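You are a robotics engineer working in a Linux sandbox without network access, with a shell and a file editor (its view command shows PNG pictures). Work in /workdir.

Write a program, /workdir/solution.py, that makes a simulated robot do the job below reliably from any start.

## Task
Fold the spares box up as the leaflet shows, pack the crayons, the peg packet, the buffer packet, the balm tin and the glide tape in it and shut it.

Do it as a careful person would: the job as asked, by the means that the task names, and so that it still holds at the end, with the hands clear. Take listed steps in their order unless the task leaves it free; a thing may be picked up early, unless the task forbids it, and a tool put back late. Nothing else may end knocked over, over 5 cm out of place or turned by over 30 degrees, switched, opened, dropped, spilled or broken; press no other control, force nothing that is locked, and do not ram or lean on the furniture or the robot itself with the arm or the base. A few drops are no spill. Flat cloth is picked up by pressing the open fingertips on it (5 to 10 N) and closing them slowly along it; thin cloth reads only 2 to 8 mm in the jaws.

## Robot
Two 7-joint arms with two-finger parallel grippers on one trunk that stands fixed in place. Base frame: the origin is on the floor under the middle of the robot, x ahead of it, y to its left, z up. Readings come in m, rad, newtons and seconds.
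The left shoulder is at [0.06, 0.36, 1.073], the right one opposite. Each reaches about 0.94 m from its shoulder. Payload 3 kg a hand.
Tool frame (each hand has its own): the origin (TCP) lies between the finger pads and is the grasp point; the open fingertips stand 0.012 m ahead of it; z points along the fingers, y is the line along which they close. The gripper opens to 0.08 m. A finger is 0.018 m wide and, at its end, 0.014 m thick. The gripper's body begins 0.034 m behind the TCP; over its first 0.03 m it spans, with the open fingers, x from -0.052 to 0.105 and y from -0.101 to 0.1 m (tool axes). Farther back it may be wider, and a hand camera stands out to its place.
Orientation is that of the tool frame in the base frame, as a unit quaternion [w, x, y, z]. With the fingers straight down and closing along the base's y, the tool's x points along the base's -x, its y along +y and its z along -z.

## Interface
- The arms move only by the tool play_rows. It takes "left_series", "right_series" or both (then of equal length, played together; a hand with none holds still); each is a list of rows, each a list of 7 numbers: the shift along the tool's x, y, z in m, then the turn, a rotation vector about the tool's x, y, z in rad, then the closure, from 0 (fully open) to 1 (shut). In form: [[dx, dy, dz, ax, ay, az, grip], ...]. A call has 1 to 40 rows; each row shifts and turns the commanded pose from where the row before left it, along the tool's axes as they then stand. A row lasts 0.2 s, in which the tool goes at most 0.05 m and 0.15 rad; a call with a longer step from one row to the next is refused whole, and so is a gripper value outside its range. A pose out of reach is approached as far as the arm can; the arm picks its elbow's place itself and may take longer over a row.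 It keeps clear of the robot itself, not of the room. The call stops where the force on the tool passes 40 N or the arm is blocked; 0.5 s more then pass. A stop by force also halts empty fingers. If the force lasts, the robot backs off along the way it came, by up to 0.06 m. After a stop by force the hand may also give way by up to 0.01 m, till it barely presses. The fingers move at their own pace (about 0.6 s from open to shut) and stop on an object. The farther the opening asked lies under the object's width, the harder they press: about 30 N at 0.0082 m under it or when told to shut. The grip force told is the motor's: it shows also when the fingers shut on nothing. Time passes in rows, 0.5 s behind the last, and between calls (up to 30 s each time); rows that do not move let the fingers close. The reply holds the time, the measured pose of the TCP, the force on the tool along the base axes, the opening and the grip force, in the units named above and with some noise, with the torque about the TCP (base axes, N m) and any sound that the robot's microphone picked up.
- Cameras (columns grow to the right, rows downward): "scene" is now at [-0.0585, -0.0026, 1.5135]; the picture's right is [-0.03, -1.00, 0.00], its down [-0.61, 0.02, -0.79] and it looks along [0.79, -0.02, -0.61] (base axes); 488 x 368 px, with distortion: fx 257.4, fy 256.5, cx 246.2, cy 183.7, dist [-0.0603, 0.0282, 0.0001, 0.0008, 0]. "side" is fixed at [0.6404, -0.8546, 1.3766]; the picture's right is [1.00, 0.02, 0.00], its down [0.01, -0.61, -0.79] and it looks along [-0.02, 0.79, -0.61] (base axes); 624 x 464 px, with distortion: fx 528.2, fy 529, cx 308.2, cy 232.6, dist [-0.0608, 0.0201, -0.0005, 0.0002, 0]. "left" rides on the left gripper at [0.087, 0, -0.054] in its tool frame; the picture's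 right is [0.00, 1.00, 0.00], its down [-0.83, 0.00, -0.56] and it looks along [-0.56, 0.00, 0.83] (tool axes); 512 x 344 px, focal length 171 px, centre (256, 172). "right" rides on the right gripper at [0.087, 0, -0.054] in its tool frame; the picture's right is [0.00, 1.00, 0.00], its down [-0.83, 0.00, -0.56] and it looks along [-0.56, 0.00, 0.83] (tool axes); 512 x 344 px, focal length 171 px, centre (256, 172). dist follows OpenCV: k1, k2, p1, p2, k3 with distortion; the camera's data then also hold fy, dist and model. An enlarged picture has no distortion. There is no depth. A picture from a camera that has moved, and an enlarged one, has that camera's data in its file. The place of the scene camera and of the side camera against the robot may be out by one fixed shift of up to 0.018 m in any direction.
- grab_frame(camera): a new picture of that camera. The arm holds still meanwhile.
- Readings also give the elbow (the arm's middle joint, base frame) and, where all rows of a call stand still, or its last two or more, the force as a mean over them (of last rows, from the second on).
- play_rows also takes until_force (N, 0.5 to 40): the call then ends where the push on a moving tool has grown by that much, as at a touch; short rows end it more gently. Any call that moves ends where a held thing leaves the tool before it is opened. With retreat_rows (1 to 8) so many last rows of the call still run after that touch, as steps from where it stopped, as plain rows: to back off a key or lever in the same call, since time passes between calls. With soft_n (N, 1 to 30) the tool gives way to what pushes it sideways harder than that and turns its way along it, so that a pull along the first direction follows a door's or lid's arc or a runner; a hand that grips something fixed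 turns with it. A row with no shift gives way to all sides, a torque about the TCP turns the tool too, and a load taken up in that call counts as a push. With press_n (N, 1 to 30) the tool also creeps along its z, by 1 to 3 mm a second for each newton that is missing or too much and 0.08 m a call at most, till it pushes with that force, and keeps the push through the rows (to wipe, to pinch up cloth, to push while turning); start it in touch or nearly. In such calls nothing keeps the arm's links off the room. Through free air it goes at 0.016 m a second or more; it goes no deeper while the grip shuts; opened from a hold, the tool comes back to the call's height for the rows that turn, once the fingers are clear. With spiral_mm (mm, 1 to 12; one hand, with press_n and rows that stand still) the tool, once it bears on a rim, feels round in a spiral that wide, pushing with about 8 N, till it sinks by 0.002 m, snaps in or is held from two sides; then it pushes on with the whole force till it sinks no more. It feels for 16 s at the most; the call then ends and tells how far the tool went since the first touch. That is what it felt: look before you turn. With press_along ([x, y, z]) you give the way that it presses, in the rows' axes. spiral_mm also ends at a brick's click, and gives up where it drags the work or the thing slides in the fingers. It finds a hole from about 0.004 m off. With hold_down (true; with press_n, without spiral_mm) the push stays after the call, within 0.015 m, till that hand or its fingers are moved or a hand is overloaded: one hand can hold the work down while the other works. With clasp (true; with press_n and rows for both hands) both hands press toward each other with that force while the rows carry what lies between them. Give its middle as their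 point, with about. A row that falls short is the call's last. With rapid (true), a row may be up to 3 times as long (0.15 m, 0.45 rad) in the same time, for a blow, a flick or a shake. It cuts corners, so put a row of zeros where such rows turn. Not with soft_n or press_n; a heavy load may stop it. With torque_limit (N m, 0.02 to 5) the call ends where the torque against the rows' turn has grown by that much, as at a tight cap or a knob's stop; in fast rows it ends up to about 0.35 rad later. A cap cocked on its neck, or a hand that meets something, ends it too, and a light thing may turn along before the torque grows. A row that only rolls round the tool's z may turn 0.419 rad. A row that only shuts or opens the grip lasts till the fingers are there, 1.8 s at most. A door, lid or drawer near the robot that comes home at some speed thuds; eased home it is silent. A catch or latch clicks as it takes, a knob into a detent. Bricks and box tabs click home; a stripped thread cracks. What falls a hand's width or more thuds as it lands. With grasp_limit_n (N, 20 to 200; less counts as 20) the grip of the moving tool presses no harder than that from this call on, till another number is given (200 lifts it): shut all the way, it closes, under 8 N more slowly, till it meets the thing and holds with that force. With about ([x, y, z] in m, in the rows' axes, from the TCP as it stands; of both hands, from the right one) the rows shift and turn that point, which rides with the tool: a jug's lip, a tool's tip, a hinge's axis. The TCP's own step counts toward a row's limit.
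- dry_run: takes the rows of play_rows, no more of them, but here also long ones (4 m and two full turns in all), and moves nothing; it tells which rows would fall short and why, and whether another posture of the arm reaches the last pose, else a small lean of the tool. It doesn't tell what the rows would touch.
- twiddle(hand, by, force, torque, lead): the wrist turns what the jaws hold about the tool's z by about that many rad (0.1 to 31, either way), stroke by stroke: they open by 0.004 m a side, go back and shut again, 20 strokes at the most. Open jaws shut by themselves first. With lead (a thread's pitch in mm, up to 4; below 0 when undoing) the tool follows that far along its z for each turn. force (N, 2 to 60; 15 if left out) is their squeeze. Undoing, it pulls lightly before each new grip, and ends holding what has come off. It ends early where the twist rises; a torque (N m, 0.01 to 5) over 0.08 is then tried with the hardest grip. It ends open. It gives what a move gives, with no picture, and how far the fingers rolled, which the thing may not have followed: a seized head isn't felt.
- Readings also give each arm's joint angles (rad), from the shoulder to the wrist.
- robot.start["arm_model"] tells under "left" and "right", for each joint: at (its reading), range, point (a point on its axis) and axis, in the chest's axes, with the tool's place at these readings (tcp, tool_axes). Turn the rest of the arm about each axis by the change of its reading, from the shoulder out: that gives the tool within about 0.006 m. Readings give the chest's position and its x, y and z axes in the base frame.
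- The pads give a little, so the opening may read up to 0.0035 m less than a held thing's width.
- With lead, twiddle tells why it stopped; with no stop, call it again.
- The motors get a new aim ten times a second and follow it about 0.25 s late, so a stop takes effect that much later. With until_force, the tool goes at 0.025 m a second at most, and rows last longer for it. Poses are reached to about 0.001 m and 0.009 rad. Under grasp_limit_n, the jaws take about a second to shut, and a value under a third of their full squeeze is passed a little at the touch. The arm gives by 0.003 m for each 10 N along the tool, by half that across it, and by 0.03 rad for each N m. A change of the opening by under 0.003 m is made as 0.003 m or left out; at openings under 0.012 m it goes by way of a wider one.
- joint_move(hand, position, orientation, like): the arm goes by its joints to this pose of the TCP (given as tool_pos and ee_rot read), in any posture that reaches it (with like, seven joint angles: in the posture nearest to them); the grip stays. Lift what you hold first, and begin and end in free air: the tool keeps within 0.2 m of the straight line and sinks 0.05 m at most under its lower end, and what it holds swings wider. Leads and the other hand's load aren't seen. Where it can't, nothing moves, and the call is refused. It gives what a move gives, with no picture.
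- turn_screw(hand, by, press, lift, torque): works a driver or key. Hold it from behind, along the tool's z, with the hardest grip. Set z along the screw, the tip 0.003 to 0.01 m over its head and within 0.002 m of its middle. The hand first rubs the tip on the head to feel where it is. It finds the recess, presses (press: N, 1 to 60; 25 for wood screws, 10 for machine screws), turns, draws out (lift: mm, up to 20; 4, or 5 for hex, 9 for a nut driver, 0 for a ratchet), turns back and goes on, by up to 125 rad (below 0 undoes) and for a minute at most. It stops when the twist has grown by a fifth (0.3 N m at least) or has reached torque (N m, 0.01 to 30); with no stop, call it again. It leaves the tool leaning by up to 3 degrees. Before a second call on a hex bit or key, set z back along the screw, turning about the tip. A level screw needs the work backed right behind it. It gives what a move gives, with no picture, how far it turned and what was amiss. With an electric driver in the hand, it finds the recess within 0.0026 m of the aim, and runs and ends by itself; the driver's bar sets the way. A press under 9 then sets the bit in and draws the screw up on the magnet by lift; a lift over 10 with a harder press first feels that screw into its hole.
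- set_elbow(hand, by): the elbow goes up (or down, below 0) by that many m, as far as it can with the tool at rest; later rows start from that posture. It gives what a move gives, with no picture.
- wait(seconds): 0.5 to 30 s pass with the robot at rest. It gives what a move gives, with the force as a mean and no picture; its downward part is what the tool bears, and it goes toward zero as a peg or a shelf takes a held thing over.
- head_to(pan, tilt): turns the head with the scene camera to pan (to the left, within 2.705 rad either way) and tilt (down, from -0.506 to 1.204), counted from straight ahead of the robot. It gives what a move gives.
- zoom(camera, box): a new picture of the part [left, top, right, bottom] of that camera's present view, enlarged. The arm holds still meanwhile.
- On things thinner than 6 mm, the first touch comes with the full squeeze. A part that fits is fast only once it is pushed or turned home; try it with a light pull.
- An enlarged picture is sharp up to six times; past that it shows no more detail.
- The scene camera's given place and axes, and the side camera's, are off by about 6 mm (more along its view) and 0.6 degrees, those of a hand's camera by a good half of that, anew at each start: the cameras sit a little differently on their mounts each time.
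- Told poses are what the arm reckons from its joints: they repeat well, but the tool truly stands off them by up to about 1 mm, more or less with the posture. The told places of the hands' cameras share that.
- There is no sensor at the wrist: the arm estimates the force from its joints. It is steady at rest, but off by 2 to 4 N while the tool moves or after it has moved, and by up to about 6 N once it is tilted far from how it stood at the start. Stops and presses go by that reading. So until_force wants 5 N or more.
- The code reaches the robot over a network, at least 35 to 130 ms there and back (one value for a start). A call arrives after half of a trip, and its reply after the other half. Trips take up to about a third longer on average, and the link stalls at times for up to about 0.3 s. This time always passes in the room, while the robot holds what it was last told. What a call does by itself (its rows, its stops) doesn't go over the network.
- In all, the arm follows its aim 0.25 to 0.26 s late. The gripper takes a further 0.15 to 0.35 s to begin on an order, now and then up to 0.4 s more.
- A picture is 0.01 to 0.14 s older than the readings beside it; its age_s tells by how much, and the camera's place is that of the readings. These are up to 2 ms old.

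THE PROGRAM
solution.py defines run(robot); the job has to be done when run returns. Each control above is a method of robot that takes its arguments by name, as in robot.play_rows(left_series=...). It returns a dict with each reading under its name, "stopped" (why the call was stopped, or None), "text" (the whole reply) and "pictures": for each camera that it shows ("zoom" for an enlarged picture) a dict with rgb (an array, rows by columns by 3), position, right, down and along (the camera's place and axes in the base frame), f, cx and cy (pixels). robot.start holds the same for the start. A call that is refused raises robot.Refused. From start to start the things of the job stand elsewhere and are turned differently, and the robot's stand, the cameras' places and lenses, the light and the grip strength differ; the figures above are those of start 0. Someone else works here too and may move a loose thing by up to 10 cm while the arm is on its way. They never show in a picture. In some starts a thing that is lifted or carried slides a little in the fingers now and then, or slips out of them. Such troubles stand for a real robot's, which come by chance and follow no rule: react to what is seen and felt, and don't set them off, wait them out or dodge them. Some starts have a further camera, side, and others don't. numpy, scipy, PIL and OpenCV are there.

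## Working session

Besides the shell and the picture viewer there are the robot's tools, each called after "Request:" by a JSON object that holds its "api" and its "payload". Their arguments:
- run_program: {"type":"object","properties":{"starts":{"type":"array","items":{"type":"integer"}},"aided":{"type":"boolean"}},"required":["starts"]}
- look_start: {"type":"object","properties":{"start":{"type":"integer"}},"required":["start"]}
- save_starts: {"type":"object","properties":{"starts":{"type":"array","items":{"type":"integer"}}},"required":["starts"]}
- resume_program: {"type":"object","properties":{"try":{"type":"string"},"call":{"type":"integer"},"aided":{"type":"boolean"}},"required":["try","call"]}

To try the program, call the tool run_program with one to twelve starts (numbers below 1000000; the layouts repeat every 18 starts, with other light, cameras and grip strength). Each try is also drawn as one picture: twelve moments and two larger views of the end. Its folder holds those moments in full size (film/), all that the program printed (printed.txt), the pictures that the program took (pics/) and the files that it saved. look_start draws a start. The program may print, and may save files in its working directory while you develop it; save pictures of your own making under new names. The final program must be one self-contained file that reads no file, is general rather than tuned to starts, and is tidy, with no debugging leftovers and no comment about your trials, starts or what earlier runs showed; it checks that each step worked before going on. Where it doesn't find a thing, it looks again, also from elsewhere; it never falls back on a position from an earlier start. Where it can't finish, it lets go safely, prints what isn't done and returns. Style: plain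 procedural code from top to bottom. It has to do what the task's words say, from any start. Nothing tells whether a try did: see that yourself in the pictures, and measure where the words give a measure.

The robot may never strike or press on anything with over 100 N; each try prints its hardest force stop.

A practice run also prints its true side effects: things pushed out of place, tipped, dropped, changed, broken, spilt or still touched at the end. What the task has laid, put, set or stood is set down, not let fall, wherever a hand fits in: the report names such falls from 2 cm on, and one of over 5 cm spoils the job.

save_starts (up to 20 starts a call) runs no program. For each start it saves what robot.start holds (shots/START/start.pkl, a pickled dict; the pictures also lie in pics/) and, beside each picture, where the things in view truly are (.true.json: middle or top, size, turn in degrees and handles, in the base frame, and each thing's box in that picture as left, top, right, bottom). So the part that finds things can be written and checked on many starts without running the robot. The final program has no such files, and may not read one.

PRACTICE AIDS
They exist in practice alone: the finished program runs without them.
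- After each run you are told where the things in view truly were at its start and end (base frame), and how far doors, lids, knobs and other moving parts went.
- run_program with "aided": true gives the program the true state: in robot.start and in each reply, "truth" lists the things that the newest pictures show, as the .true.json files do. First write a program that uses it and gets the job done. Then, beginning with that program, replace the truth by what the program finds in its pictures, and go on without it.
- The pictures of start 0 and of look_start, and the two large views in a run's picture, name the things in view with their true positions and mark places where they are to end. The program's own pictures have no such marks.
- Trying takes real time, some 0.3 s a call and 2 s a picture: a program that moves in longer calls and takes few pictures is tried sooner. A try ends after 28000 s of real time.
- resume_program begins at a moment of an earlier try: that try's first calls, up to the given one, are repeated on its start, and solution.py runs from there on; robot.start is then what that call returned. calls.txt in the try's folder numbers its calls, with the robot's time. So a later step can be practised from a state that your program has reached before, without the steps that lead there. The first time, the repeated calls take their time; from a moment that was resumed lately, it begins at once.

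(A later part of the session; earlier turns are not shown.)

```bash
cd /workdir && cat src/c_see.py
```

```text
# ---------------------------------------------------------------- seeing

def outline_marks():
    """Points along the rims of all panels: panel number, place, outward normal, and whether the rim is cut."""
    marks = []
    for number, (name, (_, corners)) in enumerate(PANELS.items()):
        corners = np.array(corners, float)
        creases = [np.array(c[:2], float) for n, (parent, c) in PANELS.items() if parent and name in (n, parent)]
        for a, b in zip(corners, np.roll(corners, -1, axis=0)):
            along, length = unit(b - a), np.linalg.norm(b - a)
            normal = along[::-1] * [1, -1]
            normal *= np.sign(normal @ (a - corners.mean(axis=0)))
            cut = not any(np.abs((crease - a) @ normal).max() < 0.5 for crease in creases)
            marks += [(number, *a + d * along, 0, *normal, 0, cut) for d in np.arange(4, length - 3, 4)]
    marks = np.array(marks)
    return marks[:, 0].astype(int), marks[:, 1:4], marks[:, 4:7], marks[:, 7] > 0


MARK_PANEL, MARK_PLACE, MARK_NORMAL, MARK_CUT = outline_marks()


def panel_frames(state):
    """For each panel the turn and shift that take it from the flat blank to where it stands."""
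    frames = {}
    for name, (parent, corners) in PANELS.items():
        if parent is None:
            frames[name] = rotation([0, 0, state['yaw']]), np.array([state['x'], state['y'], state['table'] + 1.5])
            continue
        a, b, c = np.c_[corners[:3], np.zeros(3)]
        fold = rotation(unit(b - a) * np.sign(np.cross(b - a, c - a)[2]) * state[name])
        turn, shift = frames[parent]
        frames[name] = turn @ fold, shift + turn @ (a - fold @ a)
    return np.array([f[0] for f in frames.values()]), np.array([f[1] for f in frames.values()])


def picture(hand):
    """A picture of the hand's camera, with a measure of teal that is naught on wood, grey and black."""
    view = dict(arm['robot'].grab_frame(camera=hand)['pictures'][hand], hand=hand)
    return analysed(view)


def analysed(view):
    view['smooth'] = cv2.GaussianBlur(np.asarray(view['rgb'], np.float32), (0, 0), 0.7)
    red, green, blue = cv2.split(view['smooth'])
    view['teal'] = 3 * green - 2 * red - blue
    view['purity'] = np.where((blue > red) & (blue > 0.7 * green), view['teal'] / (green + 8), 0)
    return view


def camera(view, state):
    axes = np.array([view['right'], view['down'], view['along']])
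    error = np.array([state[k] for k in MOUNT[view['hand']]])
    return 1000 * np.array(view['position']) + error[:3] @ axes, rotation(error[3:]) @ axes


def project(view, state, points):
    eye, axes = camera(view, state)
    local = (points - eye) @ axes.T
    return local[..., :2] / np.maximum(local[..., 2:], 1) * view['f'] + [view['cx'], view['cy']]


def ground(view, pixels, height):
    """Where the lines of sight through these pixels come down to this height."""
    eye, axes = camera(view, world)
    rays = (pixels - [view['cx'], view['cy']]) / view['f'] @ axes[:2] + axes[2]
    return eye + rays * (height - eye[2]) / np.minimum(rays[..., 2:], -1e-3)


def sample(image, pixels, outside=np.nan):
    return map_coordinates(image, [pixels[..., 1], pixels[..., 0]], order=1, cval=outside)


def rim_points(view, state, frames):
    """Where the teal ends at each mark, the way out of the panel as the camera sees it, and the rim's seen width."""
    turns, shifts = frames[0][MARK_PANEL], frames[1][MARK_PANEL]
    points = np.einsum('nij,nj->ni', turns, MARK_PLACE) + shifts
    normal, face = np.einsum('nij,nj->ni', turns, MARK_NORMAL), turns[:, :, 2]
    toward = unit(camera(view, state)[0] - points)
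    facing, edge_on = (toward * face).sum(1, keepdims=True), (toward * normal).sum(1, keepdims=True)
    out = unit(normal * np.abs(facing) - face * np.sign(facing) * edge_on)
    points += 1.5 * np.where(MARK_CUT[:, None], face * np.sign(facing), out)
    return points, out, np.abs(facing[:, 0]), 3 * edge_on[:, 0]


def covered(eye, points, frames):
    """For each point and each panel: how far the panel lies before it on the line of sight (NaN if off that line)."""
    ahead = []
    for turn, shift, (_, corners) in zip(*frames, PANELS.values()):
        begin, ray = (eye - shift) @ turn, (points - eye) @ turn
        part = -begin[2] / np.where(np.abs(ray[:, 2]) < 1e-6, 1e-6, ray[:, 2])
        offset = (begin + part[:, None] * ray)[:, None, :2] - corners
        edges = np.roll(corners, -1, axis=0) - corners
        sides = edges[:, 0] * offset[..., 1] - edges[:, 1] * offset[..., 0]
        inside = ((sides > 0).all(axis=1) | (sides < 0).all(axis=1)) & (part > 0)
        ahead.append(np.where(inside, (1 - part) * np.linalg.norm(ray, axis=1), np.nan))
    return np.array(ahead).T


def visible_rims(view, state):
    """The marks at which this camera should see teal end: their numbers, pixels and outward directions."""
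    frames, eye = panel_frames(state), camera(view, state)[0]
    points, out, facing, rim = rim_points(view, state, frames)
    hidden = (covered(eye, points - 2 * out, frames) > 2.5).any(axis=1)
    backed = np.isfinite(covered(eye, points - 4 * out, frames)).any(axis=1)
    clear = np.isnan(covered(eye, points + 4 * out, frames)).all(axis=1)
    pixels = project(view, state, points)
    along = np.cross(out, unit(eye - points))
    way = unit(project(view, state, points + along) - pixels)[:, ::-1] * [1, -1]
    way *= np.sign(((project(view, state, points + out) - pixels) * way).sum(axis=1))[:, None]
    framed = ((pixels > 6) & (pixels < CLEAR_VIEW)).all(axis=1)
    numbers = np.flatnonzero(framed & ~hidden & backed & (clear | MARK_CUT & (rim > 2)))
    return numbers, pixels[numbers], way[numbers]


def find_rims(view, state, reach):
    """The visible marks, whether teal ends within `reach` pixels of each, where it does, and the outward way."""
    numbers, pixels, way = visible_rims(view, state)
    steps = np.arange(-reach - 2, reach + 2.1, 0.5)
    line = pixels[:, None] + steps[:, None] * way[:, None]
    teal, purity = sample(view['teal'], line), sample(view['purity'], line)
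    drop = np.nan_to_num(teal[:, 2:-6] - teal[:, 6:-2])
    inner, outer = np.fmax(purity[:, :-8], purity[:, 2:-6]), np.fmin(purity[:, 8:], purity[:, 6:-2])
    merit = drop * ((inner > 0.5) & (outer < 0.72 * inner) & (drop > 8)) / (1 + (steps[4:-4] / reach) ** 2)
    rows, best = np.arange(len(numbers)), merit.argmax(axis=1)
    middle = np.clip(best, 1, drop.shape[1] - 2)
    before, peak, after = (drop[rows, middle + k] for k in (-1, 0, 1))
    offset = steps[4 + middle] + np.clip(0.25 * (after - before) / np.maximum(2 * peak - before - after, 0.1), -1, 1)
    return numbers, merit[rows, best] > 0, pixels + offset[:, None] * way, way


def fit(views, spread, reaches=(8, 5, 3, 2)):
    """Refine the values of `world` that are named in `spread` (name: how far it may be out) on the card's rims."""
    names = list(spread)
    guess, sigma = np.array([world[k] for k in names]), np.array(list(spread.values()))

    def misfit(values):
        state = {**world, **dict(zip(names, values))}
        frames = panel_frames(state)
        return np.concatenate([(values - guess) / sigma] + [
            ((project(view, state, rim_points(view, state, frames)[0][numbers]) - pixels) * way).sum(axis=1)[found]
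            for view, (numbers, found, pixels, way) in zip(views, rims)])

    for reach in reaches:
        rims = [find_rims(view, world, reach) for view in views]
        best = least_squares(misfit, [world[k] for k in names], loss='cauchy', f_scale=reach / 4, max_nfev=15)
        world.update(zip(names, best.x))


def support(views, state, names=tuple(PANELS), reach=1.5):
    """How many of these panels' marks are seen where they should be, and how many should be seen."""
    wanted = [list(PANELS).index(name) for name in names]
    rims = [find_rims(view, state, reach) for view in views]
    found = np.concatenate([found[np.isin(MARK_PANEL[numbers], wanted)] for numbers, found, _, _ in rims])
    return found.sum(), max(len(found), 1)


def search_box(views, span, turn):
    """Try places up to `span` mm and `turn` degrees from the one believed, and take the best."""
    steps = np.arange(-span, span + 1, 7)
    grid = np.array([(x, y, 0) for x in steps for y in steps])
    centre, best = np.array([world['x'], world['y'], 0]), (-np.inf,)
    for yaw in world['yaw'] + np.arange(-turn, turn + 1, 4):
        state, score = {**world, 'yaw': yaw}, 0
        for view in views:
            numbers = visible_rims(view, state)[0][::4]
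            points, out = (v[numbers] for v in rim_points(view, state, panel_frames(state))[:2])
            teal = (view['purity'] > 0.5).astype(np.float32)
            for offset in (-7, 7):
                pixels = project(view, state, points + offset * out + grid[:, None])
                score = score - np.sign(offset) * sample(teal, pixels, 0.5).sum(axis=1) / max(len(numbers), 1)
        best = max(best, (score.max(), *(centre + grid[score.argmax()])[:2], yaw))
    world.update(x=best[1], y=best[2], yaw=best[3])


def viewpoints(raised=0):
    """A picture from each hand, from over the two ends of the box."""
    for hand in HANDS[::-1]:
        rise(hand)
    for hand, y in (('right', -140), ('left', 240)):
        hover(hand, [min(world['x'], 620) + 50, world['y'] + y, world['table'] + 220 + raised, -12, 0, 0, 80])
    return [picture(hand) for hand in HANDS]


def survey(*moved):
    """Find the box again, and the angles of the named creases, which may be anywhere."""
    for raised in (0, 50):
        views = viewpoints(raised)
        if locate(views, moved):
            return views
    raise Failed('the box is not seen as it should be')


def stray_area(views, state):
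    """How many pixels are teal where the box should not be, or not teal where it should be."""
    frames, total = panel_frames(state), 0
    for view in views:
        drawn = np.zeros(view['purity'].shape, np.uint8)
        for turn, shift, (_, corners) in zip(*frames, PANELS.values()):
            cv2.fillConvexPoly(drawn, project(view, state, corners @ turn.T[:2] + shift).round().astype(np.int32), 1)
        total += np.count_nonzero(drawn != (view['purity'] > 0.5))
    return total


def search_crease(views, name):
    """Try all angles of a crease, and take the best."""
    carried = [name] + [n for n, (parent, _) in PANELS.items() if parent == name]

    def merit(angle):
        found, expected = support(views, {**world, name: angle}, carried)
        return found - 0.4 * expected - stray_area(views, {**world, name: angle}) / 40 - abs(angle - world[name]) / 15

    world[name] = max(np.arange(-9, 130, 3.0), key=merit)


def locate(views, moved=()):
    """Fit the box to these views; search farther round if they don't bear the fit out."""
    place = {'x': 20, 'y': 20, 'yaw': 10}
    believed = dict(world)
    for span in (0, 126):
        if span:
            search_box(views, span, 32)
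        fit(views, place, (8, 5, 3))
        for name in moved * len(moved):
            search_crease(views, name)
        fast = LOCKED if world['latched'] else ('wall top', 'inner wall')
        standing = [name for name in PANELS if (abs(world[name]) > 10 or name in moved) and name not in fast]
        fit(views, {**place, **{name: 3 for name in standing}}, (3, 2, 2))
        found, expected = support(views, world)
        if found > 0.65 * expected:
            return True
        world.update(believed)
    return False


def approach(hand, q, posture=None):
    """Go to the place over pose q, and make sure from there that the box is still where it was seen."""
    hover(hand, q, posture=posture)
    check_box(hand)


def check_box(hand):
    """Fail if this hand's camera shows the box elsewhere, unless a survey has just refuted the same doubt."""
    view, believed = picture(hand), dict(world)
    fit([view], {'x': 20, 'y': 20, 'yaw': 10}, (12, 6, 3))
    found, expected = support([view], world, reach=3)
    moved = np.linalg.norm([(world[k] - believed[k]) * scale for k, scale in (('x', 1), ('y', 1), ('yaw', 2))])
    world.update(believed)
    doubt = np.r_[arm[hand][:3], world['x'], world['y']]
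    if expected > 60 and (moved > 11 or found < 0.33 * expected) and np.linalg.norm(doubt - world['doubt']) > 4:
        world['doubt'] = doubt
        raise Failed('the box is not where it was')


def calibrate(raised):
    """Find the flat blank, and from several views of it the errors of the two camera mounts."""
    views = viewpoints(30 + raised)
    search_box(views, 210, 44)
    fit(views, {'x': 20, 'y': 20, 'yaw': 10})
    middle, table = world['y'] + 75, world['table'] + raised / 2
    for hand in HANDS:
        park(OTHER[hand])
        s = SIDE[hand]
        for q in ([660, middle, table + 170, -15, 0, 0], [640, middle + 40 * s, table + 230, 0, 15 * s, -90 * s],
                  [640, middle, table + 200, 15, 0, -170 * s], [670, middle + 130 * s, table + 130, -8, 0, 0]):
            hover(hand, [*q, 80], table + 120)
            views.append(picture(hand))
    mounts = {key: 3 if k < 3 else 0.3 for hand in HANDS for k, key in enumerate(MOUNT[hand])}
    fit(views, {'x': 20, 'y': 20, 'yaw': 10, **mounts}, (10, 6, 3, 2, 2))
    if any(found < 0.55 * expected for found, expected in (support([view], world) for view in views)):
        raise Failed('the views of the blank do not agree')


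def find_edge(views):
    """The table's near edge: its x abreast of the box, and its turn."""
    xs, ys = np.arange(400, 720.0), world['y'] + np.arange(-330, 480, 6.0)
    ground = np.stack([*np.meshgrid(xs, ys), np.full((len(ys), len(xs)), world['table'])], axis=-1)
    points = []
    for view in views:
        red, _, blue = (sample(c, project(view, world, ground)) for c in cv2.split(view['smooth']))
        wood = np.nan_to_num(red - blue)
        step = cv2.filter2D(wood, -1, np.r_[-np.ones(8), 0, np.ones(8)][None] / 8)
        best = step.argmax(axis=1)
        rows = np.arange(len(ys))
        good = (step[rows, best] > 20) & (np.abs(red - blue)[rows, np.maximum(best - 8, 0)] < 25)
        points += list(zip(xs[best[good]], ys[good] - world['y']))
    if len(points) < 40:
        raise Failed("the table's edge is not seen")
    x, y = np.array(points).T
    line = least_squares(lambda p: p[0] + p[1] * y / 100 - x, [np.median(x), 0], loss='cauchy').x
    world.update({'edge': line[0], 'edge y': world['y'], 'edge turn': -np.degrees(np.arctan(line[1] / 100))})


def prism(name, x, y, yaw, foot):
    """The corners of a thing that lies at this place."""
    size, round_ = THINGS[name][:2]
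    turns = np.arange(0, 360, 15)
    ring = np.c_[cos(turns), sin(turns)] if round_ else np.array([(1, 1), (1, -1), (-1, -1), (-1, 1)])
    ring = ring * size[:2] / 2 @ rotation([0, 0, yaw])[:2, :2].T + [x, y]
    return np.vstack([np.c_[ring, np.full(len(ring), z)] for z in (foot, foot + size[2])])


def colours(view, name):
    """Masks of a picture: the thing's own colour, what would suit the thing or its label, and what is unlike wood."""
    pixels = np.mgrid[:CLEAR_VIEW[0]:6, :CLEAR_VIEW[1]:6].reshape(2, -1).T
    x, y, _ = ground(view, pixels, world['table']).T
    wood = view['smooth'][pixels[:, 1], pixels[:, 0]]
    wood = np.median([128 * WOOD, *wood[(x > 560) & (x < 1000) & (np.abs(y) < 600) & (wood[:, 0] > 1.15 * wood[:, 2])]], axis=0)
    balanced = np.float32(view['smooth'] * WOOD * wood.mean() / wood)
    hue, saturation, value = cv2.split(cv2.cvtColor(balanced / 255, cv2.COLOR_RGB2HSV))
    (first, last), least = THINGS[name][2:4]
    off_hue = np.abs((hue - (first + last) / 2 + 180) % 360 - 180) - (last - first) / 2
    own = (off_hue < 0) & (saturation > least) & (value > 0.1)
    card = (hue > 160) & (hue < 202) & (saturation > 0.3)
    suits = own | ~card & ((off_hue < 35) | (saturation < 0.3) & (value > 0.2))
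    tint = (balanced + 3) / (balanced.mean(axis=2, keepdims=True) + 3)
    unlike = np.clip(2 * np.linalg.norm(tint - WOOD, axis=2) / np.linalg.norm(WOOD - 1) - 0.7, own, 1)
    return own, np.float32(suits), np.float32(unlike)


def contrast(view, mask, corners, blur=1):
    """How much higher the mask is just inside the outline of these corners than just outside it."""
    hull = cv2.convexHull(project(view, world, corners).astype(np.float32))[:, 0]
    edges = np.roll(hull, -1, axis=0) - hull
    rim = hull + np.linspace(0.06, 0.94, 8)[:, None, None] * edges
    out = unit(edges)[:, ::-1] * [1, -1]
    reach = blur * np.sqrt(cv2.contourArea(hull)) * np.array([0.025, 0.06, 0.13])[:, None, None, None] * out
    step = sample(mask, rim - reach, 0.5) - sample(mask, rim + reach, 0.5)
    return np.average(step.mean(axis=(0, 1)), weights=np.linalg.norm(edges, axis=1))


def in_box_frame(points):
    return (np.array(points)[..., :2] - [world['x'], world['y']]) @ rotation([0, 0, world['yaw']])[:2, :2]


def foot_at(spot):
    """The height of what a thing lies on: the card or the table."""
    X, Y = in_box_frame(spot)
    return world['table'] + (3 if abs(X) < 96 and -86 < Y < 300 else 0)


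def find_thing(view, name):
    """The x, y and yaw of a thing, from the outline that fits best round a patch of its colour; None if it isn't seen."""
    size, round_ = THINGS[name][:2]
    own, suits, unlike_wood = colours(view, name)
    count, blobs = cv2.connectedComponents(cv2.dilate(own.astype(np.uint8), np.ones((5, 5), np.uint8)))
    eye, axes = camera(view, world)
    patches, found = [], []
    for k in range(1, count):
        pixels = np.argwhere(own & (blobs == k))[:, ::-1]
        spot = ground(view, pixels.mean(axis=0), world['table'] + size[2])
        depth = (spot - eye) @ axes[2]
        area = len(pixels) * (depth / view['f']) ** 2
        if depth < 600 and 430 < spot[0] < 1060 and 30 < area < 6000:
            patches.append((area, *spot[:2]))
    for _, *spot in sorted(patches)[-6:]:
        foot = foot_at(spot)
        mask = suits if foot > world['table'] else suits * unlike_wood

        def misfit(p, blur=1):
            return -contrast(view, mask, prism(name, *p, foot), blur)

        steps = np.arange(-5, 6) * size[0] / 10
        tries = [(spot[0] + x, spot[1] + y, yaw) for x in steps for y in steps for yaw in range(0, 1 if round_ else 180, 20)]
        for guess in sorted(tries, key=lambda p: misfit(p, 2))[:3]:
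            simplex = guess + np.vstack([np.zeros(3), np.diag([4, 4, 8])])
            best = minimize(misfit, guess, method='Nelder-Mead', options={'initial_simplex': simplex, 'xatol': 0.1})
            found.append((best.fun, *best.x))
    return np.array(min(found)[1:]) if found and min(found)[0] < -0.48 else None
```

```bash
cd /workdir && cat src/d_fold.py
```

```text
# ---------------------------------------------------------------- folding

def work(what, action, inside, moved, done):
    """Do a step with the box this far inside the table's edge and look at it, up to four times, till it is done."""
    for _ in range(4):
        if done():
            return
        try:
            if inside:
                slide(inside)
            action()
        except Failed as why:
            print(f'Broke off while {what}: {why}')
            back_off()
        survey(*moved)
    if not done():
        raise Failed(f'{what} did not work')


def overhang(Y=0):
    """How far the box's middle line is inside the table's edge, at this Y."""
    x, y = at([0, Y, 0])[:2]
    return x - world['edge'] + (y - world['edge y']) * np.tan(np.radians(world['edge turn']))


def free_lane():
    """The y for the box at which both ends of the blank are clear of the things on the table."""
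    low, high = -200, -20
    for name, spot in world['things'].items():
        x, y, _ = prism(name, *spot, 0).T
        if x.min() < world['x'] + 110 and spot[1] < world['y']:
            low = max(low, y.max() + 196)
        elif x.min() < world['x'] + 90:
            high = min(high, y.min() - 345)
    return np.clip(-120, low + 20, high - 20) if high - low > 40 else (low + high) / 2


def aim_box(inside):
    world.update(y=world['lane'], yaw=world['edge turn'] + SKEW)
    world['x'] -= overhang() - inside


def drag_blank(inside):
    """Slide the flat blank with the fingertips of both hands."""
    def both(height):
        return {'left': [lowest_at([0, 220, height], (0, -10), -90)], 'right': [lowest_at([0, -40, height], (0, 10), 90)]}

    for hand in HANDS:
        approach(hand, both(130)[hand][0])
    play(both(60))
    play(both(12))
    play(both(-2), step=4)
    aim_box(inside - 0.08 * (overhang() - inside))
    play(both(-2), step=8)
    play(both(6), step=4)
    play(both(80))


def lead_box(inside):
    """Slide the box by its far side, which stands."""
    def pinch(opening):
        side = world['far side']
        return at([96.3 + 38 * cos(side), 35, 1.5 + 38 * sin(side)], (side - 90, 0), 90, opening, (0, 0, 0))

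    park('left')
    approach('right', pinch(36))
    go('right', shifted(pinch(36), z=60), step=40)
    go('right', pinch(36), step=12)
    grip('right', 0, grasp_limit_n=20)
    aim_box(inside)
    go('right', pinch(0), step=8)
    grip('right', 30)


def slide(inside):
    """Bring the box into its lane, along the table's edge and this far inside it."""
    for _ in range(4):
        errors = overhang() - inside, world['y'] - world['lane'], world['yaw'] - world['edge turn'] - SKEW
        if (np.abs(errors) < ([8, 15, 3] if inside > 70 else [5, 15, 1.4])).all():
            return
        (lead_box if world['far side'] > 70 else drag_blank)(inside)
        survey()
    raise Failed('the box does not slide into place')


def start_far_creases():
    """Hold the far panels down and tip the rest of the blank up, so that they stand off the table afterwards."""
    def under(angle, radius=244, height=0):
        return at([96 - radius * cos(angle), -20, radius * sin(angle) + height], (28, 14), 0, 0, (-9, 0, -6))

    park('right')
    hold('left', (118, 131), (0, 0), -180, 80, push=26)
    approach('right', at([-180, -20, 140]))
    go('right', at([-180, -20, 50], (10, 5)), under(0, 274, -10), under(0, 244, -10), step=25)
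    go('right', *map(under, np.linspace(0, 54, 12)), step=10)
    wait(5)
    go('right', *map(under, np.linspace(54, 24, 5)), step=10)
    go('left', shifted(arm['left'], z=16), step=4)
    rise('left')
    go('right', *map(under, np.linspace(24, 0, 5)), under(0, 244, -10), step=8)
    go('right', under(0, 274, -10), at([-180, -20, 50], (10, 5)), at([-180, -20, 140]))
    world['far side'] = world['far wing'] = 24


def fold_far(name, hand, crease, width, top, lean, yaw):
    """Take a raised far panel by its rim with the side of the fingers, and bend it over."""
    def pose(angle):
        if angle >= 80:
            return bearing(crease, (1, 0), angle, width - 11, lean, yaw)
        rim = crease + width * np.array([cos(angle), 0, sin(angle)]) + 1.5 * np.array([sin(angle), 0, -cos(angle)])
        return at(rim - [0.04 * (80 - angle), 0, 0], lean, yaw, 0, (-9, 0, 12 - min(14, rim[2] - 6)))

    first = np.clip(world[name] - 10, 14, 60)
    outside = shifted(pose(first), x=12)
    approach(hand, outside)
    go(hand, shifted(outside, z=60), shifted(outside, z=10), step=40)
    go(hand, outside, *map(pose, [first, *(a for a in range(20, 80, 10) if a > first)]), step=4)
    go(hand, *map(pose, [90, 100, *np.linspace(110, top, 5)]), step=5)
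    crease_for(hand, [sin(top), 0, -cos(top)])
    go(hand, *map(pose, [*np.linspace(top, 85, 5), 70]), step=8)
    go(hand, shifted(arm[hand], x=8))
    rise(hand)
    world[name] = 0.59 * top


def fold_near(name, hand, crease, width, top, lean, holder):
    """Bend a panel that stands over the table's edge up from below."""
    def pose(angle):
        return bearing(crease, (-1, 0), angle, width - 11, lean, 0)

    outside = shifted(pose(-25), x=-40)
    approach(hand, outside, ELBOW_AHEAD)
    go(hand, outside, step=40)
    hold(*holder)
    go(hand, pose(-25), *map(pose, np.linspace(-10, top, 13)), step=6)
    crease_for(hand, [-sin(top), 0, -cos(top)])
    go(hand, *map(pose, np.linspace(top, 60, 6)), step=8)
    rise(holder[0])
    go(holder[0], shifted(arm[holder[0]], y=90 * SIDE[holder[0]], z=50))
    go(hand, shifted(arm[hand], x=-20))
    rise(hand)
    world[name] = 0.59 * top


def fold_far_side():
    park('right')
    hold('left', (-15, 35), (15, 0), 0, 70)
    fold_far('far side', 'right', np.array([96, -30, 1.5]), 51.5, 152, (-8, 15), 180)
    world['far front ear'] = world['far back ear'] = -17


def fold_near_side():
    park('left')
    fold_near('near side', 'right', np.array([-96, -30, 1.5]), 51.5, 152, (48, 6), ('left', (28, 30), (6, 0), -180, 70, 26))
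    world['near front ear'] = world['near back ear'] = -19


def fold_far_wing():
    park('left')
    hold('right', (-17, 206), (17, 0), 0, 70)
    fold_far('far wing', 'left', np.array([92, 255, 1.5]), 42, 157, (-13, -15), -180)


def fold_near_wing():
    park('right')
    fold_near('near wing', 'left', np.array([-92, 256, 1.5]), 42, 157, (47, -7), ('right', (26, 214), (5, 5), 180, 50))


def fold_ear(hand, end, wall):
    """Pinch an ear from above and turn it about its crease."""
    s, e, name = 1 if end == 'far' else -1, 1 if wall == 'back' else -1, f'{end} {wall} ear'
    side = max(world[f'{end} side'], 88)
    upward, inward = np.array([s * cos(side), 0, sin(side)]), np.array([-s * sin(side), 0, cos(side)])
    flip = -180 if name == 'near back ear' else 0

    def pose(angle, opening=0):
        point = [s * 96.3, e * 83, 1.5] + 36 * upward + 44 * (np.array([0, e * cos(angle), 0]) + inward * sin(angle))
        return at(point, (s * (side - 90), 0), s * e * (angle - 90) + flip, opening, (0, 0, 0))

    first = max(world[name], -5)
    approach(hand, pose(first))
    go(hand, shifted(pose(first, 44), z=70), step=40)
    go(hand, pose(first, 44), step=12)
    grip(hand, 0, grasp_limit_n=20)
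    if measured(hand)[6] < 0.5:
        raise Failed('the ear is not in the jaws')
    go(hand, *map(pose, np.linspace(first, 150, 22)[1:]), step=8)
    wait(8)
    go(hand, *map(pose, np.linspace(150, 88, 9)[1:]), step=8)
    grip(hand, 24)
    rise(hand)
    world[name] = 87


def fold_ears(wall):
    hand, holder = HANDS[::-1] if wall == 'front' else HANDS
    park(hand)
    if world['latched']:
        hold(holder, (0, -83), (0, 35), 90, top=54)
    else:
        hold(holder, (8, 200 if wall == 'front' else -165), (0, -15 * SIDE[holder]), -90 * SIDE[holder])
    for end in ('far', 'near') if wall == 'front' else ('near', 'far'):
        if world[f'{end} {wall} ear'] < 78:
            fold_ear(hand, end, wall)


def start_front_wall():
    """Lift the front panels by the corner that stands over the table's edge."""
    def pose(angle):
        return bearing(np.array([-84, -86.5, 1.5]), (0, -1), angle, 98, (20, 40), 90)

    park('right')
    hold('left', (-5, 35), (0, 0), 0, 60)
    outside = shifted(pose(-7), x=-25, y=-12)
    approach('right', outside)
    go('right', shifted(outside, z=60), outside, step=30)
    go('right', pose(-7), step=6)
    go('right', *map(pose, np.linspace(5, 90, 9)), step=8)
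    wait(4)
    go('right', *map(pose, np.linspace(80, 30, 5)), step=12)
    go('right', shifted(arm['right'], y=-25))
    world['front wall'] = 46


def astride(height, lean=0, gap=34, opening=None, Y=-88.5):
    """Jaws either side of the front wall, with the outer fingertip at this height."""
    return shifted(at([0, Y, height], (0, lean), 0, gap, (0, -gap / 2, 12)), opening=opening)


def roll_front_wall():
    """Stand the front wall up, roll the inner wall over the ears, and press its tabs into their slots."""
    def pushing(angle, height, radius):
        point = [0, -86.5 - radius * cos(angle) - 1.5 * sin(angle), height + radius * sin(angle) - 1.5 * cos(angle)]
        return at(point, (0, 12), 0, 34, (0, 31, 12))

    park('right')
    hold('left', (0, 85), (0, -10), -90, 80, push=18, top=49)
    rolled_before = world['inner wall'] > 30
    outside = astride(32, 12, 74, Y=-133) if rolled_before else shifted(pushing(35, 1.5, 92), y=-20)
    approach('right', outside)
    go('right', shifted(outside, z=60), outside, step=30, grasp_limit_n=24)
    if rolled_before:
        go('right', astride(34, 12, 66, Y=-112), astride(42, 12, 50), *[astride(44, 12)] * 3, step=4)
    else:
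        go('right', *[pushing(a, 1.5, 92) for a in (40, 55, 70, 85)], step=8)
        go('right', *[pushing(a, 53, 42) for a in (100, 110, 125, 135, 145, 155, 165, 175)], step=6)
    world.update({'front wall': 50, 'wall top': 56, 'inner wall': 60})
    go('right', astride(42, 10), astride(30, 5), astride(18), astride(12), step=3)
    arm['clicks'] = 0
    walk_tabs()
    go('left', shifted(arm['left'], y=-12), step=3)
    go('left', shifted(arm['left'], z=12), shifted(arm['left'], y=15, z=60), step=6)
    seat_tabs()
    go('right', *[astride(12, 0, 9.5, 30)] * 4, until_force=40)
    go('right', astride(70, 0, 9.5, 30), step=10)


def walk_tabs():
    """Close the jaws on the two walls; rocking them walks the tabs over the floor to their slots."""
    def nudge(*poses, **options):
        go('right', *poses, until_force=40, **options)
        if arm['reply']['stopped']:
            go('left', shifted(holder, z=1.5), step=2, until_force=30)

    holder = arm['left'].copy()
    for gap in (28, 22, 16):
        nudge(*[astride(11, 0, gap)] * 3)
    for stroke in range(18):
        gap = max(measured('right')[6] - 4, 9.5)
        nudge(astride(11, 0, gap, 0), astride(14, 7, gap, 0), astride(11, 0, gap, 0), grasp_limit_n=24 if stroke < 6 else 32)
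        if measured('right')[6] < 10.2:
            return
    raise Failed('the inner wall does not come upright')


def seat_tabs():
    """Rock the double wall and push it down, till both tabs have clicked."""
    for attempt in range(8):
        rocking = [astride(height, lean, 9.5, 0) for height, lean in ((14, 7), (11, 0), (14, -11), (11, 0))]
        go('right', *rocking, until_force=40, grasp_limit_n=22)
        for height in range(7, -10, -2):
            if arm['clicks'] < 2 and force('right')[2] < 28 + attempt:
                go('right', astride(height, 0, 9.5, 0), step=2, until_force=25)
        if arm['clicks'] > 1:
            world.update(LOCKED, latched=True)
            return
        go('right', astride(11, 0, 9.5, 0), *[astride(11, 0, 9.5, 15)] * 4, step=4, until_force=40)
        go('right', *[astride(11, 0, 9.5, 0)] * 3, until_force=40)


def fold_flap():
    """Crease the flap to less than square: its spring against the inner wall is what keeps the lid shut."""
    crease, top = np.array([-overhang(335) - 21, 300.5, 1.5]), 120

    def pose(angle):
        if angle >= 68:
            return bearing(crease, (0, 1), angle, 33, (0, -17), -90)
        rim = crease + 44 * np.array([0, cos(angle), sin(angle)]) + 1.5 * np.array([0, sin(angle), -cos(angle)])
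        return at(rim - [0, 0.04 * (80 - angle), 0], (0, -17), -90, 0, (-9, 0, -1))

    park('left')
    hold('right', (8, 182), (0, 10), 90)
    outside = shifted(pose(0), y=15, z=-3)
    approach('left', outside)
    go('left', shifted(outside, z=30))
    go('left', outside, shifted(pose(0), z=-3), *map(pose, (0, 10, 20, 30)), step=4)
    go('left', *map(pose, [40, 50, 60, 80, 90, 100, 110, top]), step=5)
    crease_for('left', [0, sin(top), -cos(top)])
    go('left', *map(pose, np.linspace(top, 70, 6)), step=8)
    go('left', shifted(arm['left'], y=16))
    world['flap'] = 0.59 * top


def work_ears(wall, inside):
    ears = [f'near {wall} ear', f'far {wall} ear']
    work(f'folding the {wall} ears', lambda: fold_ears(wall), inside, ears,
         lambda: min(world[ear] for ear in ears) >= 78)


def fold_box():
    work('starting the far creases', start_far_creases, 80, ['far side', 'far wing'],
         lambda: min(world['far side'], world['far wing']) > 16)
    work('folding the far side', fold_far_side, 80, ['far side'], lambda: world['far side'] > 78)
    work('folding the near side', fold_near_side, 80, ['near side'], lambda: world['near side'] > 78)
    work_ears('front', 80)
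    work_ears('back', 80)
    work('lifting the front wall', start_front_wall, 53, ['front wall'], lambda: world['front wall'] > 30)
    work('rolling the front wall in', roll_front_wall, 53, ['front wall'], lambda: world['latched'] and world['front wall'] > 80)
    work_ears('back', 53)
    work('folding the far wing', fold_far_wing, 53, ['far wing'], lambda: world['far wing'] > 87)
    work('folding the near wing', fold_near_wing, 53, ['near wing'], lambda: world['near wing'] > 87)
    work('folding the flap', fold_flap, 53, ['flap'], lambda: world['flap'] > 58)
```

```bash
cd /workdir && cat src/e_pack.py
```

```text
# ---------------------------------------------------------------- packing

def look_for(name):
    """Where a thing lies: on the table at either end of the box, or in the box; None if it isn't seen."""
    ends = [('left', 690, 400), ('right', 690, -250)][::1 if THINGS[name][4][1] > 0 else -1]
    for height in (240, 190, 300):
        for hand, x, y in [ends[0], ('right', world['x'] + 30, 0), ('left', world['x'] + 90, 190), ends[1]]:
            park(OTHER[hand])
            hover(hand, [x, world['y'] + y, world['table'] + height, -10, 0, 0, 80])
            spot = find_thing(picture(hand), name)
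            if spot is not None:
                return spot
    return None


def take(hand, name, spot, grasp):
    """Look at a thing from close by till it is seen at rest, grip it as `grasp` says for its place, and lift it a little."""
    hover(hand, shifted(grasp(spot), z=140))
    for _ in range(4):
        go(hand, shifted(grasp(spot), z=70))
        before, spot = spot, find_thing(picture(hand), name)
        if spot is None or np.linalg.norm((spot - before)[:2]) > 40:
            raise Failed('it is not where it was seen')
        if np.linalg.norm((spot - before)[:2]) < 6:
            break
    go(hand, shifted(grasp(spot), z=24))
    go(hand, grasp(spot), step=5, until_force=10)
    if arm['reply']['stopped']:
        raise Failed('the fingers have met something beside it')
    grip(hand, 0, grasp_limit_n=20)
    if np.abs(measured(hand)[6] + 1 - np.array(THINGS[name][0])).min() > 6:
        raise Failed('it is not in the jaws')
    go(hand, shifted(arm[hand], z=28), step=10)


def set_down(hand, pose):
    """Lower what the hand holds till it touches, and let go only if that is at about the right height."""
    go(hand, shifted(pose, z=max(arm[hand][2] - pose[2], 25)), step=20)
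    go(hand, pose, step=4, until_force=7)
    if measured(hand)[2] > pose[2] + 16:
        raise Failed('something is in the way of setting it down')
    grip(hand, measured(hand)[6] + 7)
    go(hand, shifted(arm[hand], z=70), step=10)


def grasp_pose(spot, turn, lean, offset, opening):
    """Fingers beside a thing, `offset` from its middle in the direction `turn`, and leaning that way."""
    way = np.array([cos(turn), sin(turn)])
    q = np.array([0, 0, 0, *lean * way, turn, min(opening, 80)])
    q[:3] = [*spot[:2] + offset * way, foot_at(spot) + 12.5] - 7 * tool_axes(q)[:, 2]
    return q


def from_shoulder(hand, spot):
    """How far off a place is for this arm, and in which direction."""
    x, y = spot[:2] - [60, 360 * SIDE[hand]]
    return np.hypot(x, y), np.degrees(np.arctan2(y, x))


def fetch(hand, name, spot):
    """Take a thing that is too far off for an upright hand with a leaning one, and set it down nearer."""
    size, round_ = THINGS[name][:2]

    def grasp(place):
        distance, outward = from_shoulder(hand, place)
        pitch = 90 if size[0] < 70 else 180
        turn = outward if round_ else outward + (place[2] - outward + pitch / 2) % pitch - pitch / 2
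        camera_up = SIDE[hand] * (turn - outward) > -25
        q = grasp_pose(place, turn, 20 if not camera_up else 38 if distance < 875 else 42, min(886 - distance, 0), 80)
        q[5] -= 180 * SIDE[hand] * camera_up
        return q

    def room(place):
        return min([110] + [np.linalg.norm(place - s[:2]) for n, s in world['things'].items() if n != name])

    place = max((np.array([x, SIDE[hand] * y]) for x in (760, 700, 640) for y in (340, 410, 480)), key=room)
    take(hand, name, spot, grasp)
    set_down(hand, np.r_[place, arm[hand][2] - 27.5, arm[hand][3:]])


def put(hand, name, spot, mishaps):
    """Carry a thing to its place in the box, or back if that is barred. After a mishap it is gripped another way."""
    size, round_, _, _, (X, Y, yaw, offset) = THINGS[name]
    yaw *= -SIDE[hand]

    def grasp(place):
        turn = -SIDE[hand] * (0, 0, 90, 45, -45)[mishaps % 5] if round_ else (place[2] - yaw + 90) % 180 - 90
        return grasp_pose(place, yaw + turn, 0, offset, size[1] + (16, 11)[mishaps % 2])

    take(hand, name, spot, grasp)
    source = shifted(arm[hand], z=-28)
    slot = at([X + offset * cos(yaw), Y + offset * sin(yaw), 11], yaw=yaw)
    inland = np.r_[at([45, Y, 11])[:3], slot[3:]]
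    try:
        go(hand, shifted(source, z=64), step=15)
        go(hand, shifted(inland, z=60), shifted(slot, z=60), step=25)
        check_box(hand)
        set_down(hand, slot)
    except Failed:
        wait(1)
        if measured(hand)[6] > 12:
            go(hand, shifted(arm[hand], z=slot[2] + 60 - arm[hand][2]), step=10)
            set_down(hand, source)
        raise


def nudge(hand, name, spot):
    """Slide a thing that lies in the box to its place, with the fingertips on its top: they may not fit beside it."""
    size, round_, _, _, (X, Y, yaw, _) = THINGS[name]
    place = in_box_frame(spot)
    askew = 0 if round_ else (spot[2] - world['yaw'] - yaw + 90) % 180 - 90
    yaw = 0 if yaw or round_ and abs(place[0]) > 60 else -90 * SIDE[hand]
    top = at([*place, size[2] + 3], yaw=yaw + askew, opening=18)
    approach(hand, top)
    go(hand, shifted(top, z=45), step=20)
    go(hand, shifted(top, z=-3), step=3, until_force=5)
    height = measured(hand)[2] - 1.5
    go(hand, np.r_[top[:2], height, top[3:]], np.r_[at([X, Y, 0])[:2], height, at([X, Y, 0], yaw=yaw, opening=18)[3:]], step=4)
    go(hand, shifted(arm[hand], z=10), step=4)


def well_placed(name, spot):
    """Whether a thing lies near its own place, and clear of where the wings and the flap come down."""
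    if spot is None:
        return False
    X, Y = in_box_frame(prism(name, *spot, 0)).T
    return np.linalg.norm(in_box_frame(spot) - THINGS[name][4][:2]) < 14 and np.abs(X).max() < 88 and Y.min() > -66


def pack(name):
    """Put a thing in its place, looking for it anew after each mishap; tell whether it is there."""
    spot, mishaps, dropped = look_for(name), 0, False
    for attempt in range(8):
        if spot is None or well_placed(name, spot) and not dropped:
            break
        hand = 'left' if spot[1] > world['y'] + 130 else 'right'
        park(OTHER[hand])
        try:
            if from_shoulder(hand, spot)[0] > 775 or spot[0] > 815:
                fetch(hand, name, spot)
            elif (np.abs(in_box_frame(spot)) < 82).all() and not well_placed(name, spot) and attempt % 4 < 3:
                nudge(hand, name, spot)
            else:
                put(hand, name, spot, mishaps)
                dropped = False
            rise(hand)
            spot = find_thing(picture(hand), name)
        except Failed as why:
            print(f'Broke off while packing the {name}: {why}')
            back_off()
            survey()
            spot, mishaps, dropped = None, mishaps + 1, True
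        if spot is None:
            spot = look_for(name)
    world['things'].pop(name, None)
    return well_placed(name, spot)


def pack_box():
    """Pack all things; then look at them together, and see to any that is not in its place."""
    unseen = list(THINGS)
    for _ in range(3):
        left_out = [name for name in unseen if not pack(name)]
        views = survey()
        unseen = [name for name in THINGS if not any(well_placed(name, find_thing(view, name)) for view in views)]
        if not unseen:
            return
    if left_out:
        raise Failed('these are not packed: ' + ', '.join(left_out))


# ---------------------------------------------------------------- shutting

def on_lid(back, lid, radius, lean, X=0, roll=0):
    """Shut fingers on the lid, `radius` from its crease; back wall and lid stand at these angles from flat."""
    along, normal = np.array([0, cos(lid), sin(lid)]), np.array([0, sin(lid), -cos(lid)])
    point = np.array([X, 86.5 + 51 * cos(back), 1.5 + 51 * sin(back)]) + radius * along
    tilt = 180 - lid + lean
    corner = 9 * abs(sin(tilt)) * normal + 9 * np.sign(tilt) * (1 - abs(cos(tilt))) * along
    return at(point + 1.5 * normal + corner, (roll, lean), -90)


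def guide(Y, height):
    """Open fingers that lean toward the box from before its front wall, with their foremost corner here."""
    return at([0, Y, height], (0, 40), 90, 60, (-9, 0, 12))


def hold_front():
    approach('right', guide(-86, 150))
    go('right', guide(-86, 75))
    go('right', guide(-86, 51), step=3)


def anything_astray():
    """Look into the box with the left hand: is a thing seen anywhere but in its place?"""
    hover('left', [world['x'] + 70, world['y'] + 130, world['table'] + 200, -10, 0, 0, 80])
    view = picture('left')
    return any((spot := find_thing(view, name)) is not None and not well_placed(name, spot) for name in THINGS)


def swing_lid():
    """The right hand holds the box, and the left one swings the lid over till it is 30 degrees from shut."""
    def lifting(angle):
        return bearing(np.array([-overhang(290) - 24, 86.5, 1.5]), (0, 1), angle, 203 - 0.35 * angle, (16, -40), -90)

    hold_front()
    if world['back wall'] + world['lid'] < 25:
        if anything_astray():
            back_off()
            pack_box()
            hold_front()
        outside = shifted(lifting(0), y=35, z=-10)
        approach('left', outside)
        go('left', shifted(outside, z=50), outside, step=30)
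        go('left', shifted(lifting(0), z=-10), step=6)
        go('left', *map(lifting, np.linspace(0, 40, 6)), step=10)
        swing = [(50, 55, 145, -45, -50, 8), (65, 70, 140, -50, -25), (80, 88, 135, -50), (90, 105, 125, -48),
                 (90, 120, 110, -45), (90, 135, 92, -37)]
    else:  # a lid that stands already is pushed low down, so that the back wall rises before the wings come down
        swing = [(40, 75, 35, -55), (65, 110, 30, -50), (90, 138, 30, -37), (90, 145, 50, -32)]
        outside = shifted(on_lid(*swing[0]), y=80)
        hover('left', outside, 1020)
        go('left', outside, step=20)
    world.update({'back wall': 55, 'lid': 40})
    go('left', *[on_lid(*pose) for pose in swing], on_lid(90, 150, 76, -28), step=8)
    go('right', guide(-92, 64), guide(-108, 80), step=5)


def tuck_flap():
    """Push the flap upright and lower the lid with it; if the lid then meets resistance, the flap has missed."""
    for more in (0, 2, 4):
        go('right', guide(-108, 95), step=8)
        go('left', on_lid(90, 158 - more, 70, -24), step=4)
        go('right', guide(-92, 94), guide(-67 + more, 83), step=3)
        play({'left': [on_lid(90, 162, 70, -22), on_lid(90, 168, 70, -22)],
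              'right': [guide(-66 + more, 72), guide(-69 + more, 70)]}, step=2)
        go('right', guide(-108, 75), step=12)
        go('left', on_lid(90, 175, 70, -22), step=3, until_force=10)
        if not arm['reply']['stopped']:
            go('right', guide(-130, 150), step=20)
            return
    raise Failed('the flap does not go in')


def shut_lid():
    if world['back wall'] + world['lid'] < 150:
        swing_lid()
        tuck_flap()
    else:
        park('right')
        approach('left', on_lid(90, 150, 70, -22))
        go('left', on_lid(90, 150, 70, -22))
    go('left', *[on_lid(90, angle, 70, -22) for angle in (175, 178, 181.5)], step=3)
    wait(8)
    go('left', shifted(arm['left'], z=15), step=3)
    rise('left')


def push_back(inside=125):
    """Push the shut box back onto the table."""
    park('left')
    start = at([-122, 0, 22], opening=80)
    approach('right', start)
    go('right', shifted(start, z=60), start, step=20)
    finish = at([inside - overhang() - 107, 0, 22], opening=80)
    go('right', finish, step=6)
    go('right', shifted(finish, x=-15))
    world['x'] += inside - overhang()


def shut_box():
    work('shutting the lid', shut_lid, 0, ['back wall', 'lid'], lambda: world['back wall'] + world['lid'] > 172)
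    work('pushing the box back', push_back, 0, [], lambda: overhang() > 105)


# ---------------------------------------------------------------- the job

def look_round():
    """Find the blank, the table's edge and the things, from ever higher up till it works."""
    for raised in (0, 30, 60):
        world.update({key: 0 for key in [*PANELS, *MOUNT['left'], *MOUNT['right']]})
        world.update(x=WORKPLACE[0], y=WORKPLACE[1], table=WORKPLACE[2], yaw=0, latched=False, doubt=0)
        try:
            calibrate(raised)
            views = survey()
            find_edge(views)
        except Failed as why:
            print(f'Looking again: {why}')
            continue
        world['things'] = {name: spot for view in views for name in THINGS if (spot := find_thing(view, name)) is not None}
        world['lane'] = free_lane()
        return
    raise Failed('the blank is not found')


def run(robot):
    arm.update(robot=robot, reply=robot.start, clicks=0, left=np.zeros(7), right=np.zeros(7))
    arm.update({hand: measured(hand) for hand in HANDS})
    to_do = ['folding the box', 'packing it', 'shutting it']
    try:
        look_round()
        for stage in (fold_box, pack_box, shut_box):
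            stage()
            to_do.pop(0)
    except (Failed, robot.Refused) as why:
        back_off()
        print(f'Not done: {", ".join(to_do)} ({why})')
```

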